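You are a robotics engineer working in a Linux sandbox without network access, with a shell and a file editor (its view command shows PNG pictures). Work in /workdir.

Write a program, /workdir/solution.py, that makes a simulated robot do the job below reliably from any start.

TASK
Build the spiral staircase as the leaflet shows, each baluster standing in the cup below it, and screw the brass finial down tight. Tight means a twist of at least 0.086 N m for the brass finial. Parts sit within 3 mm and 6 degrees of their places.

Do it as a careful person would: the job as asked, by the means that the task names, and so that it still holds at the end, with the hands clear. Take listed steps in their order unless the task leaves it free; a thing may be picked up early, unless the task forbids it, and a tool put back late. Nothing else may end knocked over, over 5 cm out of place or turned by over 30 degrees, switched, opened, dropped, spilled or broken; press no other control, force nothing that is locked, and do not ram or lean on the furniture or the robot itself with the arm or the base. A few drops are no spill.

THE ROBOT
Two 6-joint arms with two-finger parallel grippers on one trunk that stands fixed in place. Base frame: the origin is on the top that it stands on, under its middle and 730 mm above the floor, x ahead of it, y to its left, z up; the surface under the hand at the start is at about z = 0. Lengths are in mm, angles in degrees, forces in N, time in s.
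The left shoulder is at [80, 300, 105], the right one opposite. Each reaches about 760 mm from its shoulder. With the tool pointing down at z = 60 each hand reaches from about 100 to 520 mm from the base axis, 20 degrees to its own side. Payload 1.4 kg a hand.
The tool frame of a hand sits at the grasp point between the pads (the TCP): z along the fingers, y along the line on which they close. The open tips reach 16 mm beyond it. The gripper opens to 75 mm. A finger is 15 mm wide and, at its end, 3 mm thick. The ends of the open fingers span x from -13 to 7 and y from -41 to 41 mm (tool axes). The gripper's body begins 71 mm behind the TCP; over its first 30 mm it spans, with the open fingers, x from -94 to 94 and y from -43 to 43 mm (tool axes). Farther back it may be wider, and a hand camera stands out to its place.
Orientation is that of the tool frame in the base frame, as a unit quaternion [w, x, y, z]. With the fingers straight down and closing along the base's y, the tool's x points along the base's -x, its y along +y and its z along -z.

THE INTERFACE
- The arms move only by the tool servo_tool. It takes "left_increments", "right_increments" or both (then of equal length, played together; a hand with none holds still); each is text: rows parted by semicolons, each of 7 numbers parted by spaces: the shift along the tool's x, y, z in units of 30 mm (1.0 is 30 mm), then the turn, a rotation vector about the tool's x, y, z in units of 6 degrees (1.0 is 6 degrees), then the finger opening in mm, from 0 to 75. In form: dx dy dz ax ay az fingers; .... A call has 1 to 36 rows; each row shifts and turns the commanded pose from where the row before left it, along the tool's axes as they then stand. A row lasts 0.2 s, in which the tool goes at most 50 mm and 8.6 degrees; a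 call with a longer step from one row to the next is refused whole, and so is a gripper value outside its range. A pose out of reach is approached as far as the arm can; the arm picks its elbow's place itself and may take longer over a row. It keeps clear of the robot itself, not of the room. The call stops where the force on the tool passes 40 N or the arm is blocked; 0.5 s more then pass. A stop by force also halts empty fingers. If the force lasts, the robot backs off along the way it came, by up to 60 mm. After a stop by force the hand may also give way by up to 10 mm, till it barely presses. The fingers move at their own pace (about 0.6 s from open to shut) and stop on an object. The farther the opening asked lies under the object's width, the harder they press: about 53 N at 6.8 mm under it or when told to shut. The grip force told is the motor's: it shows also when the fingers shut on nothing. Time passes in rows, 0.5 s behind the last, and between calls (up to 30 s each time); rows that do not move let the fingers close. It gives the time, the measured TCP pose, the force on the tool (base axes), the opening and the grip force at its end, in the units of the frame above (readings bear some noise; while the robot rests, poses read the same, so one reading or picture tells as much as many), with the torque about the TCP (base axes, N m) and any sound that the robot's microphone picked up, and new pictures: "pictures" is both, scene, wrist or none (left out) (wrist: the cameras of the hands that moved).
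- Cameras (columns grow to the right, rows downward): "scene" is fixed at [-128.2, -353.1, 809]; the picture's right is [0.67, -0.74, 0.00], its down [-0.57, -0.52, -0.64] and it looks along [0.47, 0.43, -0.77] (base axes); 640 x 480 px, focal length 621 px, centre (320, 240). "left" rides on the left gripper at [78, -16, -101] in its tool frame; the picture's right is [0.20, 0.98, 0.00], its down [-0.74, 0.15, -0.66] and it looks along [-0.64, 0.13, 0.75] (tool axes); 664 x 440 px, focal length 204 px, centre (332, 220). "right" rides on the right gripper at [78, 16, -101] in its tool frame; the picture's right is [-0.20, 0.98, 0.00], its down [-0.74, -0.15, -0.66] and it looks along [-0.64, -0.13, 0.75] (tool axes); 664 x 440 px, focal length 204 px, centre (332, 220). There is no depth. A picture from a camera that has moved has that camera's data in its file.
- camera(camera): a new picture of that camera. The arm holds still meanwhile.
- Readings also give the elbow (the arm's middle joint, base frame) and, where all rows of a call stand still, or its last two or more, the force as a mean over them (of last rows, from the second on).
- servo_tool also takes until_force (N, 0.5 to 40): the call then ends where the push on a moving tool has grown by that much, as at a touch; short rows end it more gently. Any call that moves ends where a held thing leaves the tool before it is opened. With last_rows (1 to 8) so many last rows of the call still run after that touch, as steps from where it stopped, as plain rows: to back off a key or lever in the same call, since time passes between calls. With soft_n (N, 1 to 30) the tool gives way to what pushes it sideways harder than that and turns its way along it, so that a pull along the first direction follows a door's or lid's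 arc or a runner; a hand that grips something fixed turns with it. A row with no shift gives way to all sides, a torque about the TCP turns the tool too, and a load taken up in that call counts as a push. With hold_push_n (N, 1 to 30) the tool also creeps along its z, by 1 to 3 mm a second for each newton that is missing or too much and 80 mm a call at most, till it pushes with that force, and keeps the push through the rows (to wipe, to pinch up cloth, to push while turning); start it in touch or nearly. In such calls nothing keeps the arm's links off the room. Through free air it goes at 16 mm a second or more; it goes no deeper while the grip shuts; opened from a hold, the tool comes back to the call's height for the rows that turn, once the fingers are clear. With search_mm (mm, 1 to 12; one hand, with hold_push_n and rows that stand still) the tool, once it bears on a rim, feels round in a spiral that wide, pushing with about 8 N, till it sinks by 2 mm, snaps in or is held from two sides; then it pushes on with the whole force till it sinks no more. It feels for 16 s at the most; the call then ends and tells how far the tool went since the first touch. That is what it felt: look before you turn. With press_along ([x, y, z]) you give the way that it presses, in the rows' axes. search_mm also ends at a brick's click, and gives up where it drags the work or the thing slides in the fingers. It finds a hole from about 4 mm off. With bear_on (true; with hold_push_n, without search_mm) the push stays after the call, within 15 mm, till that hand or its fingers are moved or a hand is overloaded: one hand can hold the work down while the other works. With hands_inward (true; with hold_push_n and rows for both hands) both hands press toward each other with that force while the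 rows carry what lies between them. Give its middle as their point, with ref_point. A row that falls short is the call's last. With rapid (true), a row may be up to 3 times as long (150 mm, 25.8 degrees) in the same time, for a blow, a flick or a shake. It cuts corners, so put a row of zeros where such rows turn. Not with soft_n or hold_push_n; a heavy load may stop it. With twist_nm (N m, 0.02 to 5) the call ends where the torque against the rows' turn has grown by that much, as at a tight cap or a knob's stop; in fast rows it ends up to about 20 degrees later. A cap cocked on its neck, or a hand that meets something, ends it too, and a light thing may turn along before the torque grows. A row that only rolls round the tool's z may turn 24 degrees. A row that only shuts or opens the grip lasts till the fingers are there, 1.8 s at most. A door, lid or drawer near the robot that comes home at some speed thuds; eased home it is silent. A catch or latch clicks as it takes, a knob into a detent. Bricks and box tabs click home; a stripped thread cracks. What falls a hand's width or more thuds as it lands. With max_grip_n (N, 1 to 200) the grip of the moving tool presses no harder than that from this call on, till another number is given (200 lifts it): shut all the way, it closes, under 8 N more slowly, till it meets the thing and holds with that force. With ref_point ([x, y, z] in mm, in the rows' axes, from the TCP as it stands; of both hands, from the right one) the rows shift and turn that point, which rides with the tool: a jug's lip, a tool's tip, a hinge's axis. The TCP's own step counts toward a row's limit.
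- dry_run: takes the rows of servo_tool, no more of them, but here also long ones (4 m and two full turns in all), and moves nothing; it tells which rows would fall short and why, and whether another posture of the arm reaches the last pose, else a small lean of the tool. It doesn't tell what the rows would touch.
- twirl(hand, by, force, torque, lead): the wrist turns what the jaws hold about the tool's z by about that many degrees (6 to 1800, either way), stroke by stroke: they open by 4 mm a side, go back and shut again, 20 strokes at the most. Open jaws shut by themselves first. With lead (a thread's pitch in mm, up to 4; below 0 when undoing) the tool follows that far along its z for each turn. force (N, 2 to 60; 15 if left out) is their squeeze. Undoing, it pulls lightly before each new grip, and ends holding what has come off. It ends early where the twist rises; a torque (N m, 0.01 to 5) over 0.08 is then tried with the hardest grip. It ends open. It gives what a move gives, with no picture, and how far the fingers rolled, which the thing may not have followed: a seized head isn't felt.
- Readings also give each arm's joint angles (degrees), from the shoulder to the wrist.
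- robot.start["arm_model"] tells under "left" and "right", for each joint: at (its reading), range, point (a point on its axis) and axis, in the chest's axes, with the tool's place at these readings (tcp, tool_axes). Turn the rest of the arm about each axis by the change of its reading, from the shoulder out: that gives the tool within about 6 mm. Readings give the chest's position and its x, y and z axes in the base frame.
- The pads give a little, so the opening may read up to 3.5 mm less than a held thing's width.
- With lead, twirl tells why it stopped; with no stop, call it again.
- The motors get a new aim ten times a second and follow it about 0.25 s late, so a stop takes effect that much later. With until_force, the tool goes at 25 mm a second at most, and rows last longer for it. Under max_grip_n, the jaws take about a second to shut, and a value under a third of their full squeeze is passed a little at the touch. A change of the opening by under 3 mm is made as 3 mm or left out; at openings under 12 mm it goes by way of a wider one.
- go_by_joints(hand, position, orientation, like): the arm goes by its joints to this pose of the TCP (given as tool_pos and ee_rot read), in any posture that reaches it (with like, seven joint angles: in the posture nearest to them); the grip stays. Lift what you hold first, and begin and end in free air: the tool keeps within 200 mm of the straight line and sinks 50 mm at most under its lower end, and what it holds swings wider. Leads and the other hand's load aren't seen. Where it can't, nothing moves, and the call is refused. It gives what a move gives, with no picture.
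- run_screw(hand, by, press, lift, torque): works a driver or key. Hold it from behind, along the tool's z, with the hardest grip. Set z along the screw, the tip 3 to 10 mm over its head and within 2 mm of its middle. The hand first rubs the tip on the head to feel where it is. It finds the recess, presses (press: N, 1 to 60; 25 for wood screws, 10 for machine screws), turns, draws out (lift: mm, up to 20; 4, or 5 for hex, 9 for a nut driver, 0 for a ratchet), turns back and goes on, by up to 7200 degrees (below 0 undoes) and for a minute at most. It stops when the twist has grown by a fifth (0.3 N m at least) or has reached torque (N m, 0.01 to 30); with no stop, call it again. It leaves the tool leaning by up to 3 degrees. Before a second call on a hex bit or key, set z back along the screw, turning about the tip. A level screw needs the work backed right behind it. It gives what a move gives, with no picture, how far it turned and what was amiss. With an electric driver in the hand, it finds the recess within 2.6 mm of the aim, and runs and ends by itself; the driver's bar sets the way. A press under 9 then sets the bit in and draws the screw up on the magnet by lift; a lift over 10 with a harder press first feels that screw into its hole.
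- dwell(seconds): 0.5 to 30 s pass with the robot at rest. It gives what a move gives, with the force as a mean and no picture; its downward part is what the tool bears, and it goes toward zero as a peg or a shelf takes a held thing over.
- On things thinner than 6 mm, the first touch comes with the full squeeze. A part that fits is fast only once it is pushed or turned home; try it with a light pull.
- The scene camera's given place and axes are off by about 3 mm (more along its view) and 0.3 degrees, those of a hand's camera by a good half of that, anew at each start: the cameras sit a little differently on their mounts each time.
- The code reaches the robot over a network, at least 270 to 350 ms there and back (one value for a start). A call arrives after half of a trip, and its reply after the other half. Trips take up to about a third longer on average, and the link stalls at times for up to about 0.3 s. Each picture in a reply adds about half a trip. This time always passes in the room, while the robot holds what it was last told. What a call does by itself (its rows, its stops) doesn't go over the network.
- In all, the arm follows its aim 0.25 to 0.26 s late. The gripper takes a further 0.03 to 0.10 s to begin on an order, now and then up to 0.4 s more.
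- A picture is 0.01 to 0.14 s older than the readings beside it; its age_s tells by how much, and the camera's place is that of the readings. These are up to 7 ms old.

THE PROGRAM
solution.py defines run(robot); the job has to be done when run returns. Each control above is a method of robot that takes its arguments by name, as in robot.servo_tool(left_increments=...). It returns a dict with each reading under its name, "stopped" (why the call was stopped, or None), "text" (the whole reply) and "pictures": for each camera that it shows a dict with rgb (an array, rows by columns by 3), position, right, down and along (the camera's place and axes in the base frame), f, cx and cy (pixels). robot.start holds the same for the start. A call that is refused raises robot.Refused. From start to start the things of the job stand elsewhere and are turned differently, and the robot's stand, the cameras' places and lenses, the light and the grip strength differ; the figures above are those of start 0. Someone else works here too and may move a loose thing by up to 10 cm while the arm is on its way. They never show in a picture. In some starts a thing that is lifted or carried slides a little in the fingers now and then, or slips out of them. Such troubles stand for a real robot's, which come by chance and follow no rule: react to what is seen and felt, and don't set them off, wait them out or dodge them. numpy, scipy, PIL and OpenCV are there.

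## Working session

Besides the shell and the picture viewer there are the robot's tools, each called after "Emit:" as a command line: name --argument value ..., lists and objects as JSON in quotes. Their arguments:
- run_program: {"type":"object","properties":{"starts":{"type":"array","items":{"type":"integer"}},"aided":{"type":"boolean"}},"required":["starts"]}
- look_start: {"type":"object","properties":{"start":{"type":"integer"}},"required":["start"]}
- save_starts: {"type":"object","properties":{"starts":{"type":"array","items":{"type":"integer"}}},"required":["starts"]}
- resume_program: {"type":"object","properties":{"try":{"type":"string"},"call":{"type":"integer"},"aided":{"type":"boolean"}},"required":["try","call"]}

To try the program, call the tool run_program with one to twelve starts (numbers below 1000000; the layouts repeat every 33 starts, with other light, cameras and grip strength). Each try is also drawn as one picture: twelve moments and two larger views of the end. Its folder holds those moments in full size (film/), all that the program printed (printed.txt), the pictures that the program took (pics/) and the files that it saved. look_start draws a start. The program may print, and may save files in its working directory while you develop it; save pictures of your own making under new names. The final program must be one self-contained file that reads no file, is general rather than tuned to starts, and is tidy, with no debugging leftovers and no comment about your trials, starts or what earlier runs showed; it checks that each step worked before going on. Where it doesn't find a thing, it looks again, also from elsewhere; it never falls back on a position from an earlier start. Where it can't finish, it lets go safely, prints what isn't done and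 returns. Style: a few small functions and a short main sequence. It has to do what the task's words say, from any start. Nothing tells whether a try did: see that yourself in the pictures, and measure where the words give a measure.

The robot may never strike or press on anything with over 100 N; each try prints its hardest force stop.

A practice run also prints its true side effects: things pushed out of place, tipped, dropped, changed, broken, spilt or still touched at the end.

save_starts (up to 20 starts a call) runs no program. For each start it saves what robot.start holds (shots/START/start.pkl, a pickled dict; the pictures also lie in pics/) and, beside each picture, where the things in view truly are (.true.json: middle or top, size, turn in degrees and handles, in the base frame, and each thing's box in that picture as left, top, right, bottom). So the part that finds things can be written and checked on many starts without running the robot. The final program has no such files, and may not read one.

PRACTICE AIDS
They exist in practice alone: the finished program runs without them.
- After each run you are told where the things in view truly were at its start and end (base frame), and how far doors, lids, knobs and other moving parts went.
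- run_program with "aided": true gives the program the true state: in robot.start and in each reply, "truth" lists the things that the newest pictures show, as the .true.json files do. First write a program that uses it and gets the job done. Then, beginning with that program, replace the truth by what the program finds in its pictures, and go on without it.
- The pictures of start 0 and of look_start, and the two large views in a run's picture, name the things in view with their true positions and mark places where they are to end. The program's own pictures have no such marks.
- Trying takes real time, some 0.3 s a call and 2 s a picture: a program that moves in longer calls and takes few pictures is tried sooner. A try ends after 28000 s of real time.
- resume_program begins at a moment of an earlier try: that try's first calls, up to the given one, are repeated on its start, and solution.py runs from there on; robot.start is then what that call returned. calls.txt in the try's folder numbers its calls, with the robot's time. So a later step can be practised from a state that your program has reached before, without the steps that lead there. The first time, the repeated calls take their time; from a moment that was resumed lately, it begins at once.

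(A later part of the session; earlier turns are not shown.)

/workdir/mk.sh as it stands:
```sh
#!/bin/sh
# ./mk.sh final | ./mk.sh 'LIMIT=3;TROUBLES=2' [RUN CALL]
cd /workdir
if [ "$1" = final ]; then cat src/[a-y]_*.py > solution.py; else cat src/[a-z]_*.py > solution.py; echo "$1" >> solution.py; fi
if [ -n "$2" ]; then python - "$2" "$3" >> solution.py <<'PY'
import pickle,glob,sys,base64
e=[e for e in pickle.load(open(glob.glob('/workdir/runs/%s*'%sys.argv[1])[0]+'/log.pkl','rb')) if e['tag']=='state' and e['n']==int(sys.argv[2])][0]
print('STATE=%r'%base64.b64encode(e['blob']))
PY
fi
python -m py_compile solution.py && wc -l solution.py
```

```bash
cd /workdir && cat src/e_find.py src/f_survey.py src/g_plan.py
```

```text
# ---------------------------------------------------------------- finding things in pictures

def presence(views, points, layer, doubt=0.2):
    """How well the views agree that there is something of a colour at each point."""
    total = 0
    for view in views:
        weight = np.minimum(1.5 * view.focal / norm(points - view.eye, axis=-1, keepdims=True), 1.2) ** 2
        total = total + weight * view.marks_at(points)
    return total[..., layer] / (total[..., FREE] + doubt)


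def woodiness(views, xs, ys):
    """How much like bare wood a rectangle of the table top looks, as rows of equal x."""
    return presence(views, np.stack(np.meshgrid(xs, ys, [0.0], indexing="ij"), -1)[:, :, 0], WOOD, 0.01)


def steepest(places, profile):
    """Where a profile falls most."""
    return places[6 + np.argmax(np.convolve(profile, np.repeat([-1, 1], 6), "valid"))]


def find_walls(views, base=None):
    """The wall at the left and, round the base, the two leaflets and the other kit, as convex bodies."""
    ys = np.arange(330.0, 1000, 4)
    across = woodiness(views, np.arange(120.0, 420, 10), ys).mean(0)
    wall = ys[np.argmax(np.cumsum(across - np.percentile(across, 90) + 0.2))] - 8
    walls = [[(0, -1, 0, wall)]]
    if base is not None:
        x, y = base[:2, 3]
        xs = np.arange(x + 60, x + 290, 3)
        foot = min(steepest(xs, woodiness(views, xs, y + np.arange(side, side + 100, 5)).mean(1)) for side in (-80, 60)) - 5
        ys = wall - np.arange(390, 590, 3)
        end = steepest(ys, -woodiness(views, foot + np.arange(15, 40, 4), ys).mean(0))
        ys = wall - np.arange(590, 730, 4)
        kit = steepest(ys, woodiness(views, foot - np.arange(150, 290, 8), ys).mean(0))
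        face = (-0.93, 0, 0.37, 0.93 * foot)
        walls += [[face, (0, -1, 0, end - 5), (0, 0, 1, -275)], [face, (0, 1, 0, 55 - kit)],
                  *([(0, 1, 0, aside - kit), (-1, 0, 0, foot - front), (1, 0, 0, 20 - foot), (0, 0, 1, -height)]
                    for aside, front, height in ((0, 310, 20), (20, 115, 88), (150, 310, 155)))]
    return walls


def see_base(view, built, least=20):
    """The base's pose in a view: of those that its tiles allow, the one that the green things on it fit; or None."""
    poses, corners = base_guesses(view)
    if corners < least:
        return None
    greens = np.vstack([polar(REACH, SOCKET, 6), polar(REACH, FIRST_CUP, 2),
                        *(place(inv(built[0].pose) @ part.pose, part.kind.skeleton[:, :3]) for part in built[1:10])])
    scores = presence([view], place(np.array(poses), greens), GREEN, 0.01).mean(1)
    return track_base(view, poses[scores.argmax()])[0] if np.ptp(np.sort(scores)[-2:]) > 0.2 else None


def flat(base):
    return shift(*base[:2, 3], DECK) @ turn(z=bearing(base[:3, 0]))


def levelled(base):
    """The base's pose, set flat on the table unless it clearly is not."""
    return flat(base) if base[2, 2] > np.cos(np.radians(1.2)) else base


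def spots(views, middle, extent, kind, height):
    """The places at some height over the table where a part's colour shows most."""
    steps = np.arange(-extent, extent, 3.0)
    grid = np.stack(np.meshgrid(middle[0] + steps, middle[1] + steps, [height]), -1)[:, :, 0]
    found = blur(presence(views, grid, kind.colour), 1)
    peaks = (found == cv2.dilate(found, np.ones((9, 9)))) & (found > 0.15)
    return grid[peaks][np.argsort(-found[peaks])]


def taken(room, points):
    """Which points lie in a part that is known already."""
    gaps = bead_gaps(np.pad(points.reshape(-1, 1, 3), ((0, 0), (0, 0), (0, 1))), np.vstack([part.beads() for part in room.parts]))
    return gaps.reshape(points.shape[:-1]) < 3


def match(room, views, kind, origin, rests):
    """The pose near an origin in which a part's skeleton lies best on its colour, and how well."""
    poses = np.array([shift(*origin) @ joint_turns(2, np.arange(0, 360, 8)) @ rest for rest in rests]).reshape(-1, 4, 4)
    dice, turns = np.random.default_rng(0), [3.5, 0, 0] if kind.round else [3.5] * 3
    for size in (1, 1, 0.7, 0.5, 0.3, 0):
        points = place(poses, kind.skeleton[:, :3])
        scores = (presence(views, points, kind.colour) * ~taken(room, points)).mean(1)
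        best = poses[np.argsort(-scores)[:4]]
        poses = np.array([*best, *(shift(*dice.normal(0, [2, 2, 1.5]) * size) @ pose
                                   @ about(kind.skeleton[0, :3], turn(*dice.normal(0, turns) * size))
                                   for pose in best for _ in range(40 * (size > 0)))])
    return best[0], scores.max()


def either_way(kind, pose):
    """The pose and, for a finial that lies on the table, its reverse: from afar they look alike."""
    return [pose, pose @ about((0, 0, kind.height / 2), turn(x=180))][:1 + (kind is FINIAL and abs(pose[2, 2]) < 0.7)]


def verify(views, kind, pose, others=()):
    """Refines a pose by the outline in the nearest views; also tells what share of the outline they show."""
    middle = place(pose, kind.skeleton[:, :3])
    clear = [view.marks_at(middle)[:, FREE].mean() ** 3 / norm(view.eye - middle[0]) for view in views]
    fits = [(view, *trace(view, kind.at_rest, pose, [3] * 6, 6, others)) for view in np.take(views, np.argsort(clear)[:-6:-1])]
    fits = [fit for fit in sorted(fits, key=lambda fit: -fit[2])[:3] if fit[2] > 0.2]
    if len(fits) < 2:
        return pose, 0.0
    pose = fuse([(view, 0, edges) for view, _, _, edges in fits], [pose], [[4, 4, 4, 5, 5, 5]])[0]
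    return pose, np.mean([fit[2] for fit in fits])


def find_parts(room, views, middle, extent, fallen=False, strict=False):
    """Adds to the room those of the missing parts that the views show.

    fallen: they may lie on any side; strict: they have to show beyond doubt."""
    for kind in (LANDING, TREAD, SLEEVE, NEWEL, FINIAL):
        standing = kind in (SLEEVE, NEWEL) and not fallen
        rests = kind.rests if fallen else kind.rests[:1] if standing else kind.rests[1:] if kind is FINIAL else kind.rests[:2]
        places = spots(views, middle, extent, kind, 35 if standing else 10) if room.missing(kind) else np.empty((0, 3))
        outside = np.min([plane_gaps(np.pad(places, ((0, 0), (0, 1)))[:, None], wall) for wall in room.walls], 0) > 0
        places = places[outside & ~taken(room, places)][:8 if kind.round else 26]
        guesses = [match(room, views, kind, [*spot[:2], 2], rests) for spot in places]
        fits = [(*verify(views, kind, pose), score) for guess, score in guesses if score > (0.65 if kind is FINIAL else 0.2)
                for pose in either_way(kind, guess)]
        for pose, share, score in sorted(fits, key=lambda fit: -fit[1] - fit[2] / 2):
            grounded = -6 < place(pose, kind.corners)[:, 2].min() < 11 + DECK * room.over_base(Part(kind, pose))
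            apart = taken(room, place(pose, kind.skeleton[:, :3])).mean() < 0.4
            plain = share > kind.share and (not strict or (score if kind.round else share) > 0.74)
            if room.missing(kind) and plain and grounded and apart:
                room.loose.append(Part(kind, pose))


# ---------------------------------------------------------------- looking round

HIGH = 75.0  # the hand keeps above this while it is not known where everything lies


def viewpoints(room, arm, target, near, far, floor):
    """Joint positions from which an arm's camera sees a point past its own fingers and what they hold."""
    poses, eye, wide = [], arm.mount[:3, 3], 40 if arm.load else 25
    held = unit(arm.load.beads()[:, :3] - eye) if arm.load else np.empty((0, 3))
    for heading, lean, across, below, distance in room.dice.uniform([-70, 0, -wide, 8, near], [70, 75, wide, wide - 3, far], (900, 5)):
        hand, ray = tool((0, 0, 0), bearing(target - arm.root) + heading, lean), (turn(x=across) @ turn(y=-below))[:3, 2]
        if (held @ ray < 0.955).all() and hand[2, :3] @ ray < -0.33:
            poses.append(shift(*target - place(hand, eye + ray * distance)) @ hand)
    joints = arm.solve(np.reshape(poses, (-1, 4, 4)))
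    return joints[(room.clearance(arm, joints, load=arm.load, floor=floor) > 28) & (slack(joints) > 4)]


def tour(room, arm, target, count):
    """Views of the place that target() tells, from postures as unlike each other as can be."""
    visited = [arm.aim]
    for _ in range(count):
        choices = viewpoints(room, arm, target(), 170, 400 if arm is room.left else 480, HIGH)
        if len(choices):
            visited.append(choices[np.argmax(norm(choices[:, None] - np.array(visited), axis=2).min(1))])
            with suppress(Trouble):
                room.travel(arm, visited[-1], HIGH)
                yield arm.look()


def sweep(room, arm, azimuths, views):
    """Looks over the table from close to an arm's foot, minding the wall as it comes into view."""
    for azimuth in azimuths:
        room.walls = find_walls(views)
        goal = arm.solve(tool(arm.root + polar(160, azimuth, 195), azimuth, 12))
        with suppress(Trouble):
            if room.clearance(arm, goal)[0] > 20:
                room.travel(arm, goal, 150)
                views.append(arm.look())
    room.park(arm)


def study(room, arm, views, count):
    """Calibrates an arm on the base's tiles. The base may be moved meanwhile."""
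    sightings, bases = [], [room.base]
    earlier = [view for view in views if view.arm is arm and arm is room.left]
    for view in chain(earlier, tour(room, arm, lambda: room.base[:3, 3], 2 * count)):
        views += [view] * (view not in views)
        seen = see_base(arm.place_view(view), room.built)
        if seen is not None:
            sighting = view.joints, inv(view.pose) @ seen
            alike = max(range(len(bases)), key=lambda i: (bases[i][:3, 0] @ seen[:3, 0] > 0.8, i))
            moved = calibrate(arm, [*sightings, (*sighting, len(bases))], [*bases, flat(seen)])
            stayed = calibrate(arm, [*sightings, (*sighting, alike)], bases)
            index, bases = (len(bases), moved[0]) if moved[1] + 15 < stayed[1] else (alike, stayed[0])
            sightings.append((*sighting, index))
            bases = [flat(base) for base in calibrate(arm, sightings, bases)[0]]
            room.move_base(bases[index])
        if len(sightings) >= count and sightings[-1][2] == sightings[-2][2]:
            break
    room.park(arm)
    if len(sightings) < 2 and arm is room.left:
        raise Trouble("the left camera does not make out the base")


def rise(arm):
    """Lifts a hand straight up, then draws it in over everything."""
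    arm.anchor()
    position = arm.pose()[:3, 3]
    outward = bearing(position - arm.root)
    arm.follow(arm.line(tool([*position[:2], 140], bearing(-arm.pose()[:3, 0]), 5)))
    arm.grip(20)
    arm.follow(arm.line(tool([*position[:2], 270], outward, 38), 25))
    arm.follow(arm.line(tool(arm.root + polar(180, outward, 270), outward, 38), 25))


def survey(room):
    """Finds the base, what stands round it and the loose parts, and calibrates both arms."""
    views = [room.scene(), room.left.look(), room.right.look()]
    for arm in room.arms:
        rise(arm)
    sweep(room, room.left, (0, 35, 70, -35, -70), views)
    sweep(room, room.right, (60, 25, -10), views)
    base = next((seen for view in views for seen in [see_base(view, [])] if seen is not None), None)
    if base is None:
        raise Trouble("the base is nowhere to be seen")
    room.built.append(Part(BASE, flat(base)))
    views = views[1:]
    for arm, count in ((room.left, 10), (room.right, 5)):
        room.walls = find_walls([view.arm.place_view(view) for view in views], room.base)
        study(room, arm, views, count)
    room.walls = find_walls([view.arm.place_view(view) for view in views], room.base)
    for corner in ((250, -250), (-220, -50), (0, 220), (-150, -300), (0, 0)):
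        find_parts(room, views, room.base[:2, 3], 450)
        if not any(room.missing(kind) for kind in ORDER):
            break
        views += look_round(room, room.base[:3, 3] + [*corner, 0], 3)


def look_round(room, target, count):
    """Views of a place by either hand: the left one, if that gets near enough."""
    views = []
    for arm in room.arms:
        if len(views) < count and (arm is room.right or norm(target - arm.root) < 600):
            if not arm.load:
                arm.grip(20)
            views += tour(room, arm, lambda: target, count)
            room.park(arm)
    return views


def find_on_pole(room, views, kind):
    """Adds a part to the room if the views show it anywhere on the pole, or in its socket."""
    seat, entry = room.next_seat(kind)
    guesses = [match(room, views, kind, place(seat, (0, 0, height)), kind.rests[:1]) for height in np.arange(0, entry, 5)]
    pose, score = max(guesses, key=lambda guess: guess[1])
    pose, share = verify(views, kind, pose, [(part.kind.solids, part.pose) for part in room.built[-4:]])
    off, height, _ = standing(seat, pose)
    if share > kind.share and score > 0.65 * kind.round and off < 5.5 and height > -4:
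        room.loose.append(Part(kind, pose))


def search(room, kind, last):
    """Looks for a missing part: on the pole, round where it last was, then all over the table. A doubtful find comes last."""
    seen = []
    for extent, corner in ((180, None), (450, (-200, 0)), (450, (0, -250)), (450, (0, 220)), (450, (220, -250))):
        target = np.array([*last[:2], 0]) if corner is None else room.base[:3, 3] + [*corner, 0]
        room.shunned = [place(room.base, string((0, 0, 20), (0, 0, POLE + 20), 66, 30))]
        views = look_round(room, target, 5)
        seen += [(views, target, extent)] * bool(views)
        if views and kind is ORDER[len(room.built) - 1]:
            find_on_pole(room, views, kind)
        for fallen in (False, True) if views else ():
            find_parts(room, views, target, extent, fallen, strict=True)
        if not room.missing(kind):
            return
    for _, target, extent in seen[:2]:
        find_parts(room, [view for views, _, _ in seen for view in views], target, extent, True)
    if room.missing(kind):
        raise Trouble(f"a {kind.name} is nowhere to be seen")


def relocate(room):
    """Finds the base anew: a view has to agree with where it was, or with another view."""
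    room.shunned, known = [place(room.base, string((0, 0, 20), (0, 0, POLE), 90, 30))], [room.base]
    for arm in room.arms:
        for seen in (see_base(view, room.built, 12) for view in tour(room, arm, lambda: room.base[:3, 3], 6)):
            if seen is not None:
                if any(norm((seen - pose)[:2, 3]) < 6 and norm(rotation(inv(pose) @ seen)) < 5 for pose in known):
                    room.move_base(levelled(seen))
                    return room.park(room.right)
                known.append(seen)
        room.park(arm)
    raise Trouble("the base is nowhere to be seen")


# ---------------------------------------------------------------- choosing grips and ways

MARGINS = (3, 1, -1, -3, -9)  # the least comfort allowed; the narrower ones only where nothing else is possible
STANDOFF = 36.0  # how far from a grip the hand begins and ends
LIFT, HOVER, LOW = 45.0, 12.0, 7.0  # heights of a held part over the table, over an entry and over its seat
USELESS = 3000  # the cost of laying a part where the left hand cannot take it
TURNS = np.arange(-150.0, 261, 5)  # by which a part on the pole may stand ahead of its place


def without(parts, part):
    return [other for other in parts if other is not part]


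def strain(comfort, margin):
    return np.where(comfort > margin, (np.maximum(14 - comfort, 0) / 2.5) ** 2 + 10 * np.maximum(3 - comfort, 0), np.inf)


@lru_cache(maxsize=None)
def fits_round(kind, grip):
    """Whether the open hand gets to a grip without touching the part itself."""
    poses = np.array([backed(grip.pose, d) for d in np.linspace(0, STANDOFF, 4)])
    return hand_gaps(kind.beads, poses, grip.opening).min() > 2.5


def access(room, arm, kind, poses, choices, others, lift=LIFT):
    """The cost of getting to a part and lifting it, for each of its poses and each of some grips."""
    costs = np.full((len(poses), len(choices)), np.inf)
    for opening in {grip.opening for grip in choices}:
        same = np.array([grip.opening == opening and (grip is arm.hold or fits_round(kind, grip)) for grip in choices])
        tools = np.array(poses)[:, None] @ np.array([grip.pose for grip in choices])[same]
        coming = room.comfort(arm, [backed(tools, d) for d in np.linspace(0, STANDOFF, 4)], opening=opening, parts=others)
        going = room.comfort(arm, [shift(z=h) @ tools for h in (lift / 2, lift)], opening=opening - 10, parts=others)
        costs[:, same] = strain(np.vstack([coming, going]).min(0), room.margin)
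    return costs + [grip.cost + 15 * room.failures[grip] for grip in choices]


def standing(seat, pose):
    """How a part stands to its seat: how far off the axis, how high, and by how much it is turned."""
    local = inv(seat) @ pose
    return norm(local[:2, 3]), local[2, 3], wrap(bearing(local[:3, 0]) - 80) + 80


class Plan:
    """The ways in which the left hand can bring the next part to its seat."""

    def __init__(self, room, kind, others):
        self.room, self.kind, self.others, self.grids = room, kind, others, {}
        self.seat, self.entry = room.next_seat(kind)
        self.grips = [grip for grip in kind.grips if grip.held is grip]
        self.release = self.releasing(self.grips)
        whim = 8 * room.left.mishaps * (1 + np.cos(TURNS / 20 + room.dice.uniform(0, 7)))  # after trouble, from another side
        self.remaining = whim if kind.round else np.where(TURNS, np.inf, 0)  # the cost of seating a part that rests at a turn
        for here in np.flatnonzero((TURNS >= 10) & (TURNS <= 200) & (not kind.round)):
            way = np.arange(here, np.argmin(abs(TURNS)) - 1, -1)
            costs = self.release[here] + np.maximum.accumulate(self.release[way]) + self.remaining[way, None]
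            self.remaining[here] = costs.min() + 35

    def releasing(self, grips):
        """The cost of letting go at the seat, for each turn and each grip. The camera has to see under a round part."""
        left, seats = self.room.left, self.seat @ joint_turns(2, TURNS)
        costs = access(self.room, left, self.kind, seats, grips, self.others, LOW)
        if self.kind is NEWEL:
            eyes = (seats[:, None] @ np.array([grip.pose for grip in grips]) @ left.mount)[..., :3, 3]
            sight = np.pad(np.linspace(eyes, self.seat[:3, 3], 20, axis=2), [(0, 0)] * 3 + [(0, 1)])
            hiding = np.vstack([MAST, *(part.beads() for part in self.room.loose if part.kind is not NEWEL)])
            costs += 3 * np.maximum(18 - bead_gaps(sight, hiding), 0)
        return np.where([self.kind.round and grip.pose[2, 0] > 0 for grip in grips], np.inf, costs)

    def threaded(self, pose):
        """Whether a part in this pose is on the pole or in its socket."""
        off, height, _ = standing(self.seat, pose)
        return off < 5.5 and height < self.entry - 2 and pose[2, 2] > 0.98

    def grid(self, grip):
        """The (height, turn) steps through which a grip can carry the part, and the strain of each."""
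        heights = np.linspace(LOW, self.entry + HOVER, round(self.entry / 12) + 2)
        steps = np.stack(np.meshgrid(heights, TURNS, indexing="ij"), -1).reshape(-1, 2)
        if not self.kind.round:  # low down, the rail has to stay ahead of the baluster before it
            steps = steps[(abs(steps[:, 1] - 103) < 100) | (steps[:, 0] > 62) | (steps == [LOW, 0]).all(1)]
        poses = self.seat @ joint_turns(2, steps[:, 1])
        poses[:, :3, 3] += steps[:, :1] * self.seat[:3, 2]
        comfort = self.room.comfort(self.room.left, poses @ grip.pose, opening=grip.opening - 10, parts=self.others)
        strains = strain(comfort, self.room.margin)
        return steps[strains < np.inf], strains[strains < np.inf]

    def way_down(self, grip, pose=None):
        """The cost and the steps of the best way to just over the seat: from a pose on the pole, or from over the entry."""
        endings = self.remaining + (self.release[:, self.grips.index(grip)] if grip in self.grips else self.releasing([grip])[:, 0])
        if endings.min() == np.inf:
            return np.inf, None
        steps, strains = self.grids[grip] = self.grids.get(grip) or self.grid(grip)
        first = steps[:, 0] > self.entry + HOVER - 1
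        if pose is not None:
            _, height, angle = standing(self.seat, pose)
            first = (abs(steps - [max(height, LOW), 0 if height < 20 and -25 < angle < 0 else angle]) < [7, 3]).all(1)
            endings = np.where((TURNS > max(angle - 10, 0)) & (height < 20 and not self.kind.round), np.inf, endings)
        if not first.any():
            return np.inf, None
        apart = abs(steps[:, None] - steps) / [12, 5]
        lengths = (apart < 1.4).all(2) * (norm(apart, axis=2) * (1 + strains) / 10 + (first * strains)[:, None])
        lengths, before, _ = dijkstra(lengths, indices=np.flatnonzero(first), return_predecessors=True, min_only=True)
        costs = np.where(steps[:, 0] == LOW, lengths + endings[np.searchsorted(TURNS, steps[:, 1])], np.inf)
        return costs.min(), steps[trail(before, costs.argmin())]

    @lru_cache(maxsize=200)
    def placing(self, grip):
        return self.way_down(grip)[0]

    def way_on(self):
        """The same for the part in the hand."""
        left = self.room.left
        return self.way_down(left.hold, left.pose() @ left.load.pose if left.threaded else None)

    def possible(self):
        return any(self.placing(grip) < np.inf for grip in self.grips)

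    def taking(self, poses, others, dead_end=np.inf):
        """The cost of the whole step for each pose of a loose part and each of its grips."""
        costs = access(self.room, self.room.left, self.kind, poses, self.kind.grips, others)
        costs[:, [grip.held is not grip and not self.kind.round for grip in self.kind.grips]] = np.inf
        return costs + [min(self.placing(grip.held), dead_end) if column.min() < np.inf else 0
                        for grip, column in zip(self.kind.grips, costs.T)]

    def retaking(self, pose):
        """The same for a part that is on the pole already."""
        costs = access(self.room, self.room.left, self.kind, [pose], self.kind.grips, self.others, LOW)
        return costs + [self.way_down(grip.held, pose @ grip.pose @ inv(grip.held.pose))[0]
                        if cost < np.inf and grip.cost == grip.held.cost else np.inf for grip, cost in zip(self.kind.grips, costs[0])]

    def best_pick(self, parts):
        """The loose part to take next and the grip for it, or None."""
        costs = np.vstack([self.retaking(part.pose) if self.threaded(part.pose)
                           else self.taking([part.pose], without(self.others, part)) for part in parts])
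        part, grip = np.unravel_index(costs.argmin(), costs.shape)
        return (parts[part], self.kind.grips[grip]) if costs.min() < np.inf else None

    def best_restaging(self, parts):
        """The arm, part, grip and new resting pose of the best way to put a part within the left hand's means, or None."""
        options = []
        for arm, part in product(self.room.arms, parts):
            others, fallen = without(self.others, part), part.side() > 1
            choices = self.kind.grips + SPARE_GRIPS * (fallen or (self.room.margin < MARGINS[0] and not self.kind.round))
            costs = access(self.room, arm, self.kind, [part.pose], choices, others)[0]
            best = np.argsort(costs)[:min(80 if fallen else 12, (costs < np.inf).sum())]
            options += [(*self.best_place(arm, [choices[i] for i in best], costs[best], others, side * fallen), arm, part)
                        for side in range(1, part.side() + 1)]
        cost, grip, pose, arm, part = min(options, key=lambda option: option[0])
        return (arm, part, grip, pose) if cost < USELESS else None

    def best_place(self, arm, choices, first_costs, others, side=0):
        """The cost, grip and pose for laying a part down, if need be a little tilted. A fallen one is turned onto the given side."""
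        kind, best = self.kind, (np.inf, None, None)
        spots = free_spots(self.room, arm, others)[:8 if side else 24] if choices else ()
        for tried, (tilt, spot) in enumerate(product((0, 0.2, 0.2), spots)):
            if best[0] < (np.inf if tilt else min(first_costs) + 15 * (tried - 1)):
                break
            rest = kind.resting(kind.rests[side or 1][2, :3] + self.room.dice.normal(0, tilt, 3))
            rest = shift(*-place(rest, kind.skeleton[:, :3]).mean(0)[:2]) @ rest
            poses = shift(*spot) @ joint_turns(2, np.arange(0, 360, 20)) @ rest
            costs = access(self.room, arm, kind, poses, [grip.held for grip in choices], others) + first_costs
            poses, costs = poses[costs.min(1) < np.inf], costs[costs.min(1) < np.inf]
            if len(poses):
                costs += self.taking(poses, others, 300 + 200 * side).min(1, initial=400 + 200 * side if side else USELESS)[:, None]
                costs += self.room.dice.uniform(0, 90 * (side > 1), (len(poses), 1))
                pose, grip = np.unravel_index(costs.argmin(), costs.shape)
                best = min(best, (costs.min() + 300 * tilt, choices[grip], poses[pose]), key=lambda option: option[0])
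        return best


def free_spots(room, arm, others):
    """Places on the table that an arm reaches: first those just in front of the robot, and of those the roomiest."""
    spots = np.array([(x, y, 0) for x in (130, 170, 250, 330) for y in range(-200, 641, 40)], float)
    beads = np.c_[spots + [0, 0, 40], np.full(len(spots), 55)][:, None]
    gaps = np.min([bead_gaps(beads, np.vstack([MAST, *(part.beads() for part in others)])),
                   *(plane_gaps(beads, wall) for wall in room.walls),
                   norm(spots - room.left.root, axis=1) - 170, 600 - norm(spots - arm.root, axis=1)], 0)
    return spots[gaps > 0][np.argsort(1000 * (spots[:, 0] > 200)[gaps > 0] - gaps[gaps > 0])]
```

```bash
cd /workdir && cat tmp/s55.py tmp/sub.py && grep -h STACK runs/042_start*/log.txt | cut -c1-170 | head -70
```

```text
import sys; A=sys.argv[1:]; sys.argv=sys.argv[:1]
exec(open('tmp/plan.py').read())
for run,lo,hi in (('042_start10',760,765),('042_start10',947,955),('042_start30',788,806),('042_start30',815,833),('042_start30',910,929),('042_start0',675,692),('042_start0',776,793),('042_start17',712,735),('041_start27',649,666),('041_start1',920,938)):
    R=Run(run); room=R.room(hi); V=R.views(room,lo,hi); out=[]
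    for part in room.built[1:10]:
        pose,sh=verify(V,part.kind,part.pose,hiders(without(room.built,part),part.pose)); off,h,a=standing(part.pose,pose)
        pr=presence(V,place(part.pose,part.kind.skeleton[:,:3]),GREEN).mean()
        out.append('%.2f/%.0f/%.0f'%(sh,wrap(a),pr*100))
    print(run[4:],len(V),*out,flush=True)
def sub(f,a,b,n=1):
    f='/workdir/src/'+f if '/' not in f else f
    s=open(f).read(); assert s.count(a)==n,(f,a,s.count(a)); open(f,'w').write(s.replace(a,b))
1115  3142    STACK find_axis [373.0, 125.0] -83.0 p48:-130/0 t50:0/1 t67:1/2 t84:1/2 t100:1/2 t117:1/2 t134:1/2 t152:1/2 l169:1/2 s179:136/179 f229:173/0
1151  3268    STACK find_axis [373.0, 125.0] -83.0 p48:-130/0 t50:0/1 t67:1/1 t84:1/2 t100:2/2 t117:2/2 t134:1/2 t152:1/2 l169:1/2 s179:136/179 f227:-18/0
1187  3392    STACK find_axis [373.0, 125.0] -83.0 p48:-130/0 t51:0/0 t67:1/1 t84:1/2 t101:2/2 t118:2/2 t135:2/2 t152:1/2 l169:1/2 s179:137/179 f226:143/0
1224  3521    STACK find_axis [373.0, 125.0] -83.0 p48:-130/0 t51:0/0 t67:1/1 t84:2/2 t101:2/2 t118:2/2 t135:1/2 t152:1/2 l169:1/2 s179:136/179 f224:-63/0
1259  3646    STACK find_axis [373.0, 125.0] -83.0 p48:-130/0 t51:0/0 t67:0/0 t84:1/0 t101:2/0 t118:2/0 t135:1/0 t152:1/0 l169:0/0 s178:133/180 f223:127/0
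1280  3703    STACK find_axis [373.0, 125.0] -83.0 p48:-130/0 t51:0/0 t67:0/0 t84:1/0 t101:2/0 t118:2/0 t135:2/0 t152:1/0 l169:1/0 s178:134/180 f223:126/0
1295  3744    STACK untwist [373.0, 125.0] -83.0 p48:-130/0 t51:0/0 t68:1/0 t84:2/0 t101:2/0 t118:3/0 t135:4/0 t152:4/0 l169:5/0 s178:138/180 f223:128/0
1302  3766    STACK find_axis [373.0, 125.0] -83.0 p48:-130/0 t51:0/0 t68:1/0 t84:2/0 t101:2/0 t118:3/0 t135:4/0 t152:4/0 l169:5/0 s178:138/180 f223:128/0
1322  3821    STACK find_axis [373.0, 125.0] -83.0 p48:-130/0 t51:0/0 t68:1/0 t84:1/0 t101:2/0 t118:3/0 t135:3/0 t152:4/0 l169:4/0 s178:137/180 f223:107/0
 803  2272    STACK find_axis [423.0, 161.0] -98.0 t57:0/7 p58:-134/10 t72:0/7 t88:-1/8 t105:0/8 t123:-1/8 t142:-1/7 t160:-1/6 l180:-31/4 s186:171/5 f236:147/6
 838  2395    STACK find_axis [417.0, 161.0] -100.0 t57:-1/7 p58:-136/9 t72:-1/7 t88:-1/8 t105:-1/8 t123:-1/8 t142:-1/7 t160:-2/6 l180:-32/4 s186:155/6 f234:-90/6
 873  2518    STACK find_axis [403.0, 158.0] -109.0 t57:0/7 p58:-145/9 t72:0/7 t88:0/8 t106:0/8 t124:0/8 t142:-1/7 t161:-31/6 l180:-31/4 s186:146/5 f233:29/6
 909  2645    STACK find_axis [391.0, 157.0] -115.0 t57:-1/7 p58:-152/10 t72:-1/7 t88:-1/7 t105:-1/8 t123:-1/8 t142:-1/7 t161:-32/6 l180:-32/4 s186:129/6 f231:163/6
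 959  2798    STACK find_axis [371.0, 159.0] -126.0 t57:-1/6 p57:-162/10 t73:-1/6 t89:-2/6 t106:-2/6 t124:-2/6 t142:-3/6 t161:-34/6 l180:-34/6 s185:114/6 f230:54/6
 980  2857    STACK find_axis [371.0, 159.0] -126.0 t57:-1/6 p57:-162/10 t73:-2/6 t89:-2/6 t106:-3/6 t124:-3/6 t142:-4/6 t161:-35/6 l180:-35/6 s185:113/6 f229:24/6
 995  2895    STACK untwist [370.0, 159.0] -126.0 t57:-1/6 p57:-163/10 t73:-2/6 t89:-2/6 t106:-2/6 t124:-2/6 t142:-2/6 t161:-33/6 l180:-32/6 s185:116/6 f229:26/6
1002  2916    STACK find_axis [370.0, 159.0] -126.0 t57:-1/6 p57:-163/10 t73:-2/6 t89:-2/6 t106:-2/6 t124:-2/6 t142:-2/6 t161:-33/6 l180:-32/6 s185:116/6 f229:26/6
1022  2968    STACK find_axis [370.0, 159.0] -127.0 t57:0/6 p57:-163/10 t73:-1/6 t89:-1/6 t106:-1/6 t124:-1/6 t142:-1/6 t161:-32/6 l180:-31/6 s185:116/6 f229:22/6
 789  2226    STACK find_axis [404.0, 120.0] -177.0 p48:-107/0 t50:1/1 t67:1/2 t84:2/2 t100:2/2 t117:2/2 t134:2/2 t152:2/2 l169:2/2 s179:-148/0 f229:163/0
 824  2348    STACK find_axis [404.0, 120.0] -177.0 p48:-107/0 t50:1/1 t67:2/2 t84:2/2 t100:2/2 t117:2/2 t134:2/2 t152:2/2 l169:2/2 s179:-148/1 f227:-35/0
 858  2466    STACK find_axis [404.0, 120.0] -177.0 p48:-107/0 t51:1/1 t67:2/2 t84:2/2 t101:2/2 t118:2/2 t135:2/2 t152:2/2 l169:2/2 s179:-148/1 f226:120/0
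 893  2588    STACK find_axis [404.0, 120.0] -177.0 p48:-107/0 t51:1/1 t67:2/2 t84:2/2 t101:3/2 t118:2/2 t135:2/2 t152:2/2 l169:2/2 s179:-148/1 f224:-88/0
 927  2701    STACK find_axis [404.0, 120.0] -177.0 p48:-107/0 t51:1/1 t67:1/1 t84:2/1 t101:3/1 t118:3/1 t135:3/1 t152:2/0 l170:1/0 s178:-151/0 f223:164/0
 947  2756    STACK find_axis [404.0, 120.0] -177.0 p48:-107/0 t51:1/0 t67:1/0 t84:2/0 t101:3/0 t118:3/0 t135:3/0 t152:2/0 l169:1/0 s178:-151/0 f223:139/0
 961  2796    STACK untwist [404.0, 120.0] -177.0 p48:-107/0 t51:1/0 t68:1/0 t84:2/0 t101:3/0 t118:4/0 t135:4/0 t152:5/0 l169:6/0 s178:-146/0 f223:140/0
 969  2820    STACK find_axis [404.0, 120.0] -177.0 p48:-107/0 t51:1/0 t68:1/0 t84:2/0 t101:3/0 t118:4/0 t135:4/0 t152:5/0 l169:6/0 s178:-146/0 f223:140/0
 989  2876    STACK find_axis [404.0, 120.0] -177.0 p48:-107/0 t51:1/0 t68:1/0 t84:2/0 t101:3/0 t118:4/0 t135:4/0 t152:4/0 l169:5/0 s178:-148/0 f223:114/0
 805  2238    STACK find_axis [379.0, 104.0] -93.0 p48:-128/0 t50:0/1 t67:0/2 t84:0/2 t100:0/2 t117:0/2 t135:0/2 t152:-1/2 l169:-1/2 s179:-106/0 f229:130/0
 840  2358    STACK find_axis [379.0, 104.0] -93.0 p48:-128/0 t50:0/1 t67:0/2 t84:0/2 t100:0/2 t117:0/2 t134:0/2 t152:-1/2 l169:-1/2 s179:-106/1 f227:-67/0
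 875  2477    STACK find_axis [380.0, 105.0] -92.0 p48:-127/0 t50:0/1 t67:0/2 t84:0/2 t101:0/2 t118:0/2 t135:0/2 t152:-1/2 l169:0/2 s179:-104/1 f226:98/0
 909  2595    STACK find_axis [382.0, 107.0] -91.0 p48:-126/0 t51:0/1 t67:0/2 t84:1/2 t101:1/2 t118:1/2 t135:1/2 t152:0/2 l169:1/2 s179:-102/1 f224:-105/0
 943  2715    STACK find_axis [382.0, 108.0] -91.0 p48:-125/0 t51:0/1 t67:0/1 t84:1/1 t101:2/1 t118:2/1 t135:1/0 t152:1/0 l170:0/0 s178:-105/0 f223:110/0
 963  2768    STACK find_axis [382.0, 108.0] -91.0 p48:-125/0 t51:0/0 t67:1/0 t84:1/0 t101:2/0 t118:2/0 t135:2/0 t152:1/0 l170:1/0 s178:-104/0 f223:110/0
 977  2806    STACK untwist [382.0, 108.0] -91.0 p48:-125/0 t51:0/0 t67:1/0 t84:2/0 t101:3/0 t118:4/0 t135:3/0 t152:3/0 l169:4/0 s178:-101/0 f223:113/0
 985  2831    STACK find_axis [382.0, 108.0] -91.0 p48:-125/0 t51:0/0 t67:1/0 t84:2/0 t101:3/0 t118:4/0 t135:3/0 t152:3/0 l169:4/0 s178:-101/0 f223:113/0
1006  2891    STACK find_axis [382.0, 108.0] -91.0 p48:-125/0 t51:0/0 t67:1/0 t84:2/0 t101:2/0 t118:3/0 t135:3/0 t152:3/0 l169:3/0 s178:-102/0 f223:82/0
 803  2230    STACK find_axis [412.0, 124.0] -93.0 p48:-110/0 t50:1/1 t67:1/2 t100:2/2 t117:2/2 t134:2/2 t152:1/2 l169:1/2 s179:-110/0 f229:-145/0
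 838  2351    STACK find_axis [412.0, 124.0] -93.0 p48:-110/0 t50:1/0 t67:1/1 t100:2/2 t117:2/2 t134:2/2 t152:2/2 l169:2/2 s179:-110/1 f227:28/0
 873  2469    STACK find_axis [412.0, 124.0] -93.0 p48:-110/0 t51:1/0 t67:1/1 t101:2/2 t118:2/2 t135:2/2 t152:2/2 l169:2/2 s179:-109/1 f226:-179/0
 907  2587    STACK find_axis [412.0, 124.0] -93.0 p48:-110/0 t51:1/0 t67:1/1 t101:2/2 t118:2/2 t135:2/2 t152:2/2 l169:2/2 s179:-109/1 f224:-12/0
 941  2705    STACK find_axis [412.0, 124.0] -93.0 p48:-110/0 t51:1/0 t68:1/0 t101:2/0 t118:2/0 t135:2/0 t152:1/0 l169:1/0 s178:-112/0 f223:160/0
 961  2759    STACK find_axis [412.0, 124.0] -93.0 p48:-110/0 t51:1/0 t68:1/0 t101:1/0 t118:1/0 t135:1/0 t152:1/0 l169:0/0 s178:-113/0 f223:138/0
 976  2800    STACK untwist [412.0, 125.0] -93.0 p48:-110/0 t51:1/0 t68:1/0 t84:2/0 t101:2/0 t118:3/0 t135:3/0 t152:2/0 l169:3/0 s178:-110/0 f223:140/0
 983  2823    STACK find_axis [412.0, 125.0] -93.0 p48:-110/0 t51:1/0 t68:1/0 t101:2/0 t118:3/0 t135:3/0 t152:2/0 l169:3/0 s178:-110/0 f223:140/0
1003  2875    STACK find_axis [412.0, 125.0] -93.0 p48:-110/0 t51:1/0 t68:1/0 t101:2/0 t118:3/0 t135:3/0 t152:3/0 l169:3/0 s178:-110/0 f223:135/0
 879  2399    STACK find_axis [393.0, 116.0] -82.0 p48:-126/0 t50:1/1 t67:1/2 t84:2/2 t100:2/2 t117:1/2 t134:1/2 t152:1/2 l169:1/2 s179:-139/1 f229:171/0
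 913  2516    STACK find_axis [393.0, 116.0] -82.0 p48:-126/0 t50:1/1 t67:2/2 t84:2/2 t100:2/2 t117:2/2 t134:2/2 t152:1/2 l169:1/2 s179:-139/1 f227:-25/0
 948  2637    STACK find_axis [392.0, 116.0] -82.0 p48:-126/0 t51:1/1 t67:2/2 t84:2/2 t101:2/2 t118:2/2 t135:2/2 t152:2/2 l169:2/2 s179:-138/1 f226:138/0
 984  2758    STACK find_axis [392.0, 116.0] -82.0 p48:-126/0 t51:1/1 t67:2/2 t84:2/2 t101:3/2 t118:2/2 t135:2/2 t152:2/2 l169:2/2 s179:-138/1 f224:-60/0
1019  2879    STACK find_axis [388.0, 121.0] -85.0 p48:-131/0 t51:0/0 t67:1/0 t84:1/0 t101:2/0 t118:2/0 t135:2/0 t152:1/0 l170:1/0 s178:-144/0 f223:137/0
1040  2934    STACK find_axis [388.0, 121.0] -85.0 p48:-131/0 t51:0/0 t67:1/0 t84:1/0 t101:2/0 t118:3/0 t135:2/0 t152:1/0 l169:1/0 s178:-144/0 f223:132/0
1056  2978    STACK untwist [388.0, 121.0] -85.0 p48:-131/0 t51:0/0 t68:1/0 t84:2/0 t101:3/0 t118:4/0 t135:3/0 t152:3/0 l169:4/0 s178:-141/0 f223:134/0
1063  2999    STACK find_axis [388.0, 121.0] -85.0 p48:-131/0 t51:0/0 t68:1/0 t84:2/0 t101:3/0 t118:4/0 t135:3/0 t152:3/0 l169:4/0 s178:-141/0 f223:134/0
1084  3056    STACK find_axis [388.0, 121.0] -85.0 p48:-131/0 t51:0/0 t68:1/0 t84:2/0 t101:3/0 t118:3/0 t135:3/0 t152:3/0 l169:3/0 s178:-142/0 f223:120/0
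 835  2272    STACK find_axis [366.0, 165.0] -89.0 p48:-128/0 t50:0/1 t67:1/2 t84:2/2 t100:2/2 t117:2/2 t134:1/2 t152:1/2 l169:1/2 s179:-144/0 f229:-158/0
 870  2393    STACK find_axis [366.0, 165.0] -89.0 p48:-128/0 t50:0/1 t67:1/1 t84:2/2 t100:2/2 t117:2/2 t134:2/2 t152:2/2 l169:2/2 s179:-143/0 f227:0/0
 905  2514    STACK find_axis [366.0, 165.0] -89.0 p48:-128/0 t51:0/0 t67:1/1 t84:2/2 t101:2/2 t118:3/2 t135:3/2 t152:2/2 l169:2/2 s179:-143/0 f226:166/0
 940  2637    STACK find_axis [366.0, 165.0] -89.0 p48:-128/0 t51:1/0 t67:1/1 t84:2/2 t101:2/2 t118:3/2 t135:3/2 t152:3/2 l169:3/2 s179:-141/0 f224:-37/0
 975  2760    STACK find_axis [367.0, 165.0] -89.0 p48:-128/0 t51:0/0 t67:1/0 t84:1/0 t101:2/0 t118:3/0 t135:2/0 t152:2/0 l169:1/0 s178:-145/0 f223:156/0
 995  2811    STACK find_axis [366.0, 165.0] -89.0 p48:-129/0 t51:0/0 t68:1/0 t84:1/0 t101:2/0 t118:3/0 t135:2/0 t152:1/0 l169:1/0 s178:-146/0 f223:151/0
1008  2845    STACK untwist [365.0, 166.0] -88.0 p48:-128/0 t51:0/0 t68:1/0 t84:2/0 t101:2/0 t118:3/0 t135:3/0 t152:3/0 l169:4/0 s178:-142/0 f223:154/0
1015  2868    STACK find_axis [365.0, 166.0] -88.0 p48:-128/0 t51:0/0 t68:1/0 t84:2/0 t101:2/0 t118:3/0 t135:3/0 t152:3/0 l169:4/0 s178:-142/0 f223:154/0
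1035  2919    STACK find_axis [364.0, 165.0] -89.0 p48:-128/0 t51:0/0 t68:1/0 t84:2/0 t101:3/0 t118:4/0 t135:3/0 t152:3/0 l169:4/0 s178:-143/0 f223:145/0
 771  2205    STACK find_axis [403.0, 125.0] -5.0 p48:-140/0 t50:0/1 t67:0/2 t84:0/2 t100:0/2 t117:0/2 t134:0/2 t152:-1/2 l169:0/2 s179:-88/1 f229:86/0
 807  2327    STACK find_axis [402.0, 125.0] -5.0 p48:-140/0 t50:0/1 t67:0/2 t84:1/2 t100:0/2 t117:0/2 t134:0/2 t152:0/2 l169:0/2 s179:-88/1 f227:-110/0
 844  2452    STACK find_axis [402.0, 125.0] -6.0 p48:-141/0 t51:1/1 t67:1/2 t84:1/2 t101:1/2 t118:1/2 t135:1/2 t152:1/2 l169:1/2 s179:-88/0 f226:50/0
 879  2570    STACK find_axis [402.0, 125.0] -6.0 p48:-141/0 t51:1/1 t67:1/2 t84:2/2 t101:2/2 t118:2/2 t135:1/2 t152:1/2 l169:1/2 s179:-87/0 f224:-151/0
 914  2685    STACK find_axis [401.0, 125.0] -6.0 p48:-141/0 t51:1/1 t67:1/1 t84:2/1 t101:3/1 t118:3/1 t135:3/1 t152:2/0 l170:2/0 s178:-88/0 f223:99/0
 935  2743    STACK find_axis [401.0, 125.0] -6.0 p48:-141/0 t51:0/1 t67:1/1 t84:2/1 t101:2/1 t118:3/1 t135:2/0 t152:2/0 l170:1/0 s178:-89/0 f223:70/0
 950  2784    STACK untwist [401.0, 125.0] -6.0 p48:-141/0 t51:1/0 t68:1/0 t84:3/0 t101:3/0 t118:4/0 t135:3/0 t152:3/0 l169:4/0 s178:-86/0 f223:72/0
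```

```bash
cd /workdir && export OMP_NUM_THREADS=1 && ./mk.sh 'LIMIT=99;TROUBLES=12' && timeout 500 python tmp/s55.py 2>&1 | cut -c1-200; head -30 tmp/plan.py | cut -c1-200; cat dev.py | cut -c1-220
```

```text
2107 solution.py
start10 1 0.00/0/73 0.00/0/61 0.00/0/68 0.00/0/78 0.00/0/72 0.00/0/63 0.00/0/61 0.00/0/57 0.00/0/43
start10 2 0.97/0/82 0.85/-0/76 0.91/-1/73 0.94/-2/75 0.95/-2/75 0.97/-3/55 0.99/-3/64 1.00/-4/43 0.96/-4/58
start30 5 0.93/-1/89 0.93/-0/72 0.98/-0/75 0.95/1/69 0.98/1/69 0.98/1/56 0.97/0/52 0.99/-0/42 0.94/-0/65
start30 5 0.99/0/88 0.96/-0/67 0.98/0/71 0.97/1/67 0.99/1/67 0.96/0/62 0.89/0/54 1.00/-0/43 0.90/0/59
start30 5 0.98/1/88 0.97/0/69 0.98/0/69 1.00/1/63 0.97/1/67 0.81/0/66 0.80/0/48 0.82/-0/59 0.97/-0/51
start0 5 1.00/-0/84 0.91/0/77 0.99/0/69 0.98/1/60 0.99/1/56 0.96/0/51 0.91/0/51 1.00/-0/40 0.98/1/49
start0 5 0.90/1/82 0.92/0/80 0.98/0/70 0.98/1/56 0.97/1/50 0.85/1/60 0.94/1/54 0.94/0/48 0.95/1/48
start17 7 0.94/-0/86 0.92/-0/62 0.99/1/64 0.96/1/58 0.98/1/49 0.93/1/53 0.97/1/49 0.00/0/32 0.95/1/42
start27 5 0.95/-0/85 0.93/-0/65 0.98/0/80 0.97/0/75 0.83/-0/65 0.95/-0/59 0.98/0/58 0.98/-1/54 0.92/-1/47
start1 6 0.70/0/62 0.90/-0/61 0.96/1/55 0.97/1/64 0.96/1/52 0.98/2/60 0.96/1/66 0.96/0/66 0.99/1/52
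exec(open('dev.py').read())
CEN={'stair tread':(TREAD,(29.5,6.4,36.5)),'stair landing':(LANDING,(29.5,21,36.5)),'pole sleeve':(SLEEVE,(0,0,28)),'newel post':(NEWEL,(0,0,34)),'brass finial':(FINIAL,(0,0,17))}
def alltruth(s):
    T={}
    for f in glob.glob(f'shots/{s}/pics/*.true.json'):
        for t in json.load(open(f))['things']: T[t['name'],tuple(t['centre'])]=t
    return list(T.values())
def true_room(s):
    class R: start=pickle.load(open(f'shots/{s}/start.pkl','rb'))
    room=Room(R); T=alltruth(s); b=[t for t in T if t['name']=='tiled stair base'][0]
    room.built=[Part(BASE,shift(*b['centre'][:2],DECK)@turn(z=b['yaw']))]
    sl=[t for t in T if 'sleeve' in t['name'] or 'newel' in t['name']]
    x0,y0=(sl[0]['centre'][0],sl[0]['centre'][1]+50*('newel' in sl[0]['name'])) if sl else (242,{6:120,25:320}[s])
    for t in T:
        if t['name'] in CEN:
            k,c=CEN[t['name']]
            if k.round: P=turn(z=t['yaw'] if k is not FINIAL else (s*97)%360)@turn(y=t['tilt'])
            else:
                r=rotation(k.rests[1]); P=turn(*unit(r)*t['tilt']); P=turn(z=t['yaw']-bearing(P[:3,0]))@P
            room.loose.append(Part(k,shift(*t['centre'])@P@shift(*-np.array(c))))
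    e=y0-322; room.walls=[[(0,-1,0,y0+345)],[(-1,0,.2,x0+283),(0,-1,0,y0-140),(0,0,1,-275)],[(0,1,0,-(e-15)),(0,0,1,-88),(-1,0,0,x0+160)],[(-1,0,.2,x0+283),(0,1,0,-(e-25))],[(0,1,0,-e),(0,0,1,-20),(-1
    for a in room.arms: a.aim=a.solve(tool(a.root+polar(180,20*a.side*(a.side<0),250),20*a.side*(a.side<0),35))
    return room
def gname(g): return '~'*(g.held is not g)+gname0(g.held)
def gname0(g): return '%s%.0f/%.0f'%('h' if g.width==17.7 else 'e' if g.width==28.4 else 'b' if g.cost else '',bearing(-g.pose[:3,0]) if abs(g.pose[2,2])>.99 else bearing(g.pose[:3,1])-90,np.degrees(n
if __name__=='__main__' and len(sys.argv)>1:
  for s in map(int,sys.argv[1:]):
    room=true_room(s); t0=time.time(); out=[]
    for kind in (NEWEL,*[TREAD]*7,LANDING,SLEEVE,FINIAL):
        parts=[p for p in room.loose if p.kind is kind]; note=''; pick=0
import sys,glob,pickle,json,time
from PIL import Image
for _f in sorted(glob.glob('/workdir/src/[a-y]_*.py')): exec(compile(open(_f).read(),_f,'exec'))
np.set_printoptions(precision=2,suppress=True,linewidth=180)
def truth(s): 
    return json.load(open(f'/workdir/shots/{s}/pics/000_scene.true.json'))['things']
def tile(view,marks,S=400,box=None,label='',pad=1.25,gamma=.7):
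    "marks: list of (world points or pixels, colour)"
    U=[(view.project(m) if m.shape[-1]==3 else m,c) for m,c in marks]
    if box is None:
        u=U[0][0]; lo,hi=np.clip(u.min(0),0,None),np.minimum(u.max(0),view.rgb.shape[1::-1]); w=max((hi-lo).max(),10)*pad+6; o=(lo+hi)/2-w/2
    else: o=np.array(box[:2],float); w=box[2]
    z=S/w
    im=cv2.warpAffine(np.float32(view.rgb),np.array([[z,0,-o[0]*z],[0,z,-o[1]*z]]),(S,S),flags=cv2.INTER_CUBIC)/255.
    im=np.ascontiguousarray((np.clip(im/max(np.percentile(im,99),.1),0,1)**gamma*255).astype('uint8'))
    for u,c in U:
        if c is not None:
            for p in np.clip((u-o)*z,-99,9999): cv2.circle(im,(int(round(p[0])),int(round(p[1]))),1,c,-1)
    if view.focal<300: im=np.ascontiguousarray(im[::-1,::-1])
    cv2.putText(im,str(label),(4,14),0,.5,(0,0,255),1); return im
def sheet(tiles,cols=4,name='/workdir/tmp/a.png'):
    tiles=list(tiles); cols=min(cols,len(tiles))
    while len(tiles)%cols: tiles.append(tiles[0]*0)
    Image.fromarray(np.vstack([np.hstack(tiles[i:i+cols]) for i in range(0,len(tiles),cols)])).save(name)
def contour(view,shape,pose,others=()): return place(pose,outline(view.eye,shape,pose,[*others,*view.hand])[0])
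RED=(255,0,0); CYAN=(0,255,255); YEL=(255,255,0)
def logs(run):
    L=pickle.load(open(glob.glob('/workdir/runs/%s*'%run)[0]+'/log.pkl','rb'))
    for e in L:
        if 'pic' in e: e['view']=View(e['pic'],e['pose'],[(hand_solids(e['op']),e['hand'])] if 'hand' in e else ())
    return L
def ortho(view,x0=-100,x1=750,y0=-400,y1=850,res=1.,z=0):
    X,Y=np.meshgrid(np.arange(x1,x0,-res),np.arange(y1,y0,-res),indexing='ij'); P=np.dstack([X,Y,0*X+z]); u=view.project(P)
    im=sample(view.rgb,u); im[((P-view.eye)@view.pose[:3,2]<10)]=0; im=np.ascontiguousarray(im.astype('uint8'))
    for x in range(int(np.ceil(x0/100))*100,x1,100): cv2.line(im,(0,int((x1-x)/res)),(9999,int((x1-x)/res)),(0,255,255),1); cv2.putText(im,str(x),(2,int((x1-x)/res)-2),0,.4,(255,0,0),1)
    for y in range(int(np.ceil(y0/100))*100,y1,100): cv2.line(im,(int((y1-y)/res),0),(int((y1-y)/res),9999),(0,255,255),1); cv2.putText(im,str(y),(int((y1-y)/res)+2,12),0,.4,(255,0,0),1)
    return im
def views(s):
    E,tb=pickle.load(open('/workdir/tmp/views_%d.pkl'%s,'rb'))
    for e in E: e['view']=View(e['pic'],e['pose'],[(hand_solids(round(e['op'])),e['hand'])] if 'hand' in e else ())
    return E,tb
KINDS=dict(tread=TREAD,landing=LANDING,sleeve=SLEEVE,newel=NEWEL,finial=FINIAL,base=BASE)
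class Run:
    "a run of the dev build: its log and pictures"
    def __init__(s,name):
        s.dir=glob.glob('/workdir/runs/%s'%name)[0]; s.L=pickle.load(open(s.dir+'/log.pkl','rb')); s.V={e['n']:e for e in s.L if e['tag']=='view'}; s.T=[e for e in s.L if e['tag']=='trace']; s.files=dict(zip(list(s.V)[::
    def pic(s,n):
        f=s.files[n]; assert f.endswith(n[1]); p=json.load(open(f+'.json')); p['rgb']=np.array(Image.open(f+'.png').convert('RGB')); return p
    def view(s,n):
        e=s.V[n]; v=View(s.pic(n),e['pose'],[(hand_solids(e['op']),e['hand'])]); v.n=n; v.joints=e['q']; v.opening=e['op']; return v
    def room(s,n=None):
        e=[e for e in s.L if e['tag']=='state' and (n is None or e['n']>=n)][0]; S=pickle.loads(e['blob']); part=lambda p:p and Part(KINDS[p[0]],p[1],p[2]); room=Room.__new__(Room); room.dice=np.random.default_rng(0); ro
        for d in S['arms']:
            a=Arm.__new__(Arm); a.threaded=False; a.mishaps=0; a.__dict__.update(d); a.load=part(d['load']); a.grasp=d.get('grasp',a.load and a.load.pose); a.hold=a.load and (Grip(*d['hold']) if isinstance(d['hold'],tupl
        room.left,room.right=room.arms=tuple(arms); room.loose=[part(p) for p in S['loose']]; room.built=[part(p) for p in S['built']]; room.walls=S['walls']; room.mast=MAST; room.n=e['n']; return room
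    def views(s,room,lo=0,hi=None):
        out=[]
        for n in s.V:
            if lo<=n[0]<=(room.n if hi is None else hi): v=s.view(n); v.arm=room.arms[n[1]=='right']; out.append(v.arm.place_view(v))
        return out
    def show(s,calls,S=320,cols=4,pad=1.5):
        out=[]
        for n in [n for n in s.V if n[0] in calls]:
            v=s.view(n); T=[e for e in s.T if e['n']==n][-3:]; M=[]
            for e in T:
                v.pose=e['vpose']; so=[post((0,0,0),2.7,-e['len'],0,BRASS)] if e['kind']=='rod' else KINDS[e['kind']].solids
                M+=[(contour(v,so,e['fit']),RED),(contour(v,so,e['prior'])[::3],CYAN)]
            out.append(tile(v,[(np.vstack([m for m,_ in M]),None),*M],S,label='%d%s %s'%(n[0],n[1][0],' '.join('%.2f'%e['share'] for e in T)),pad=pad) if M else tile(v,[],S,box=(0,-112,664),label=n))
        sheet(out,cols)
```

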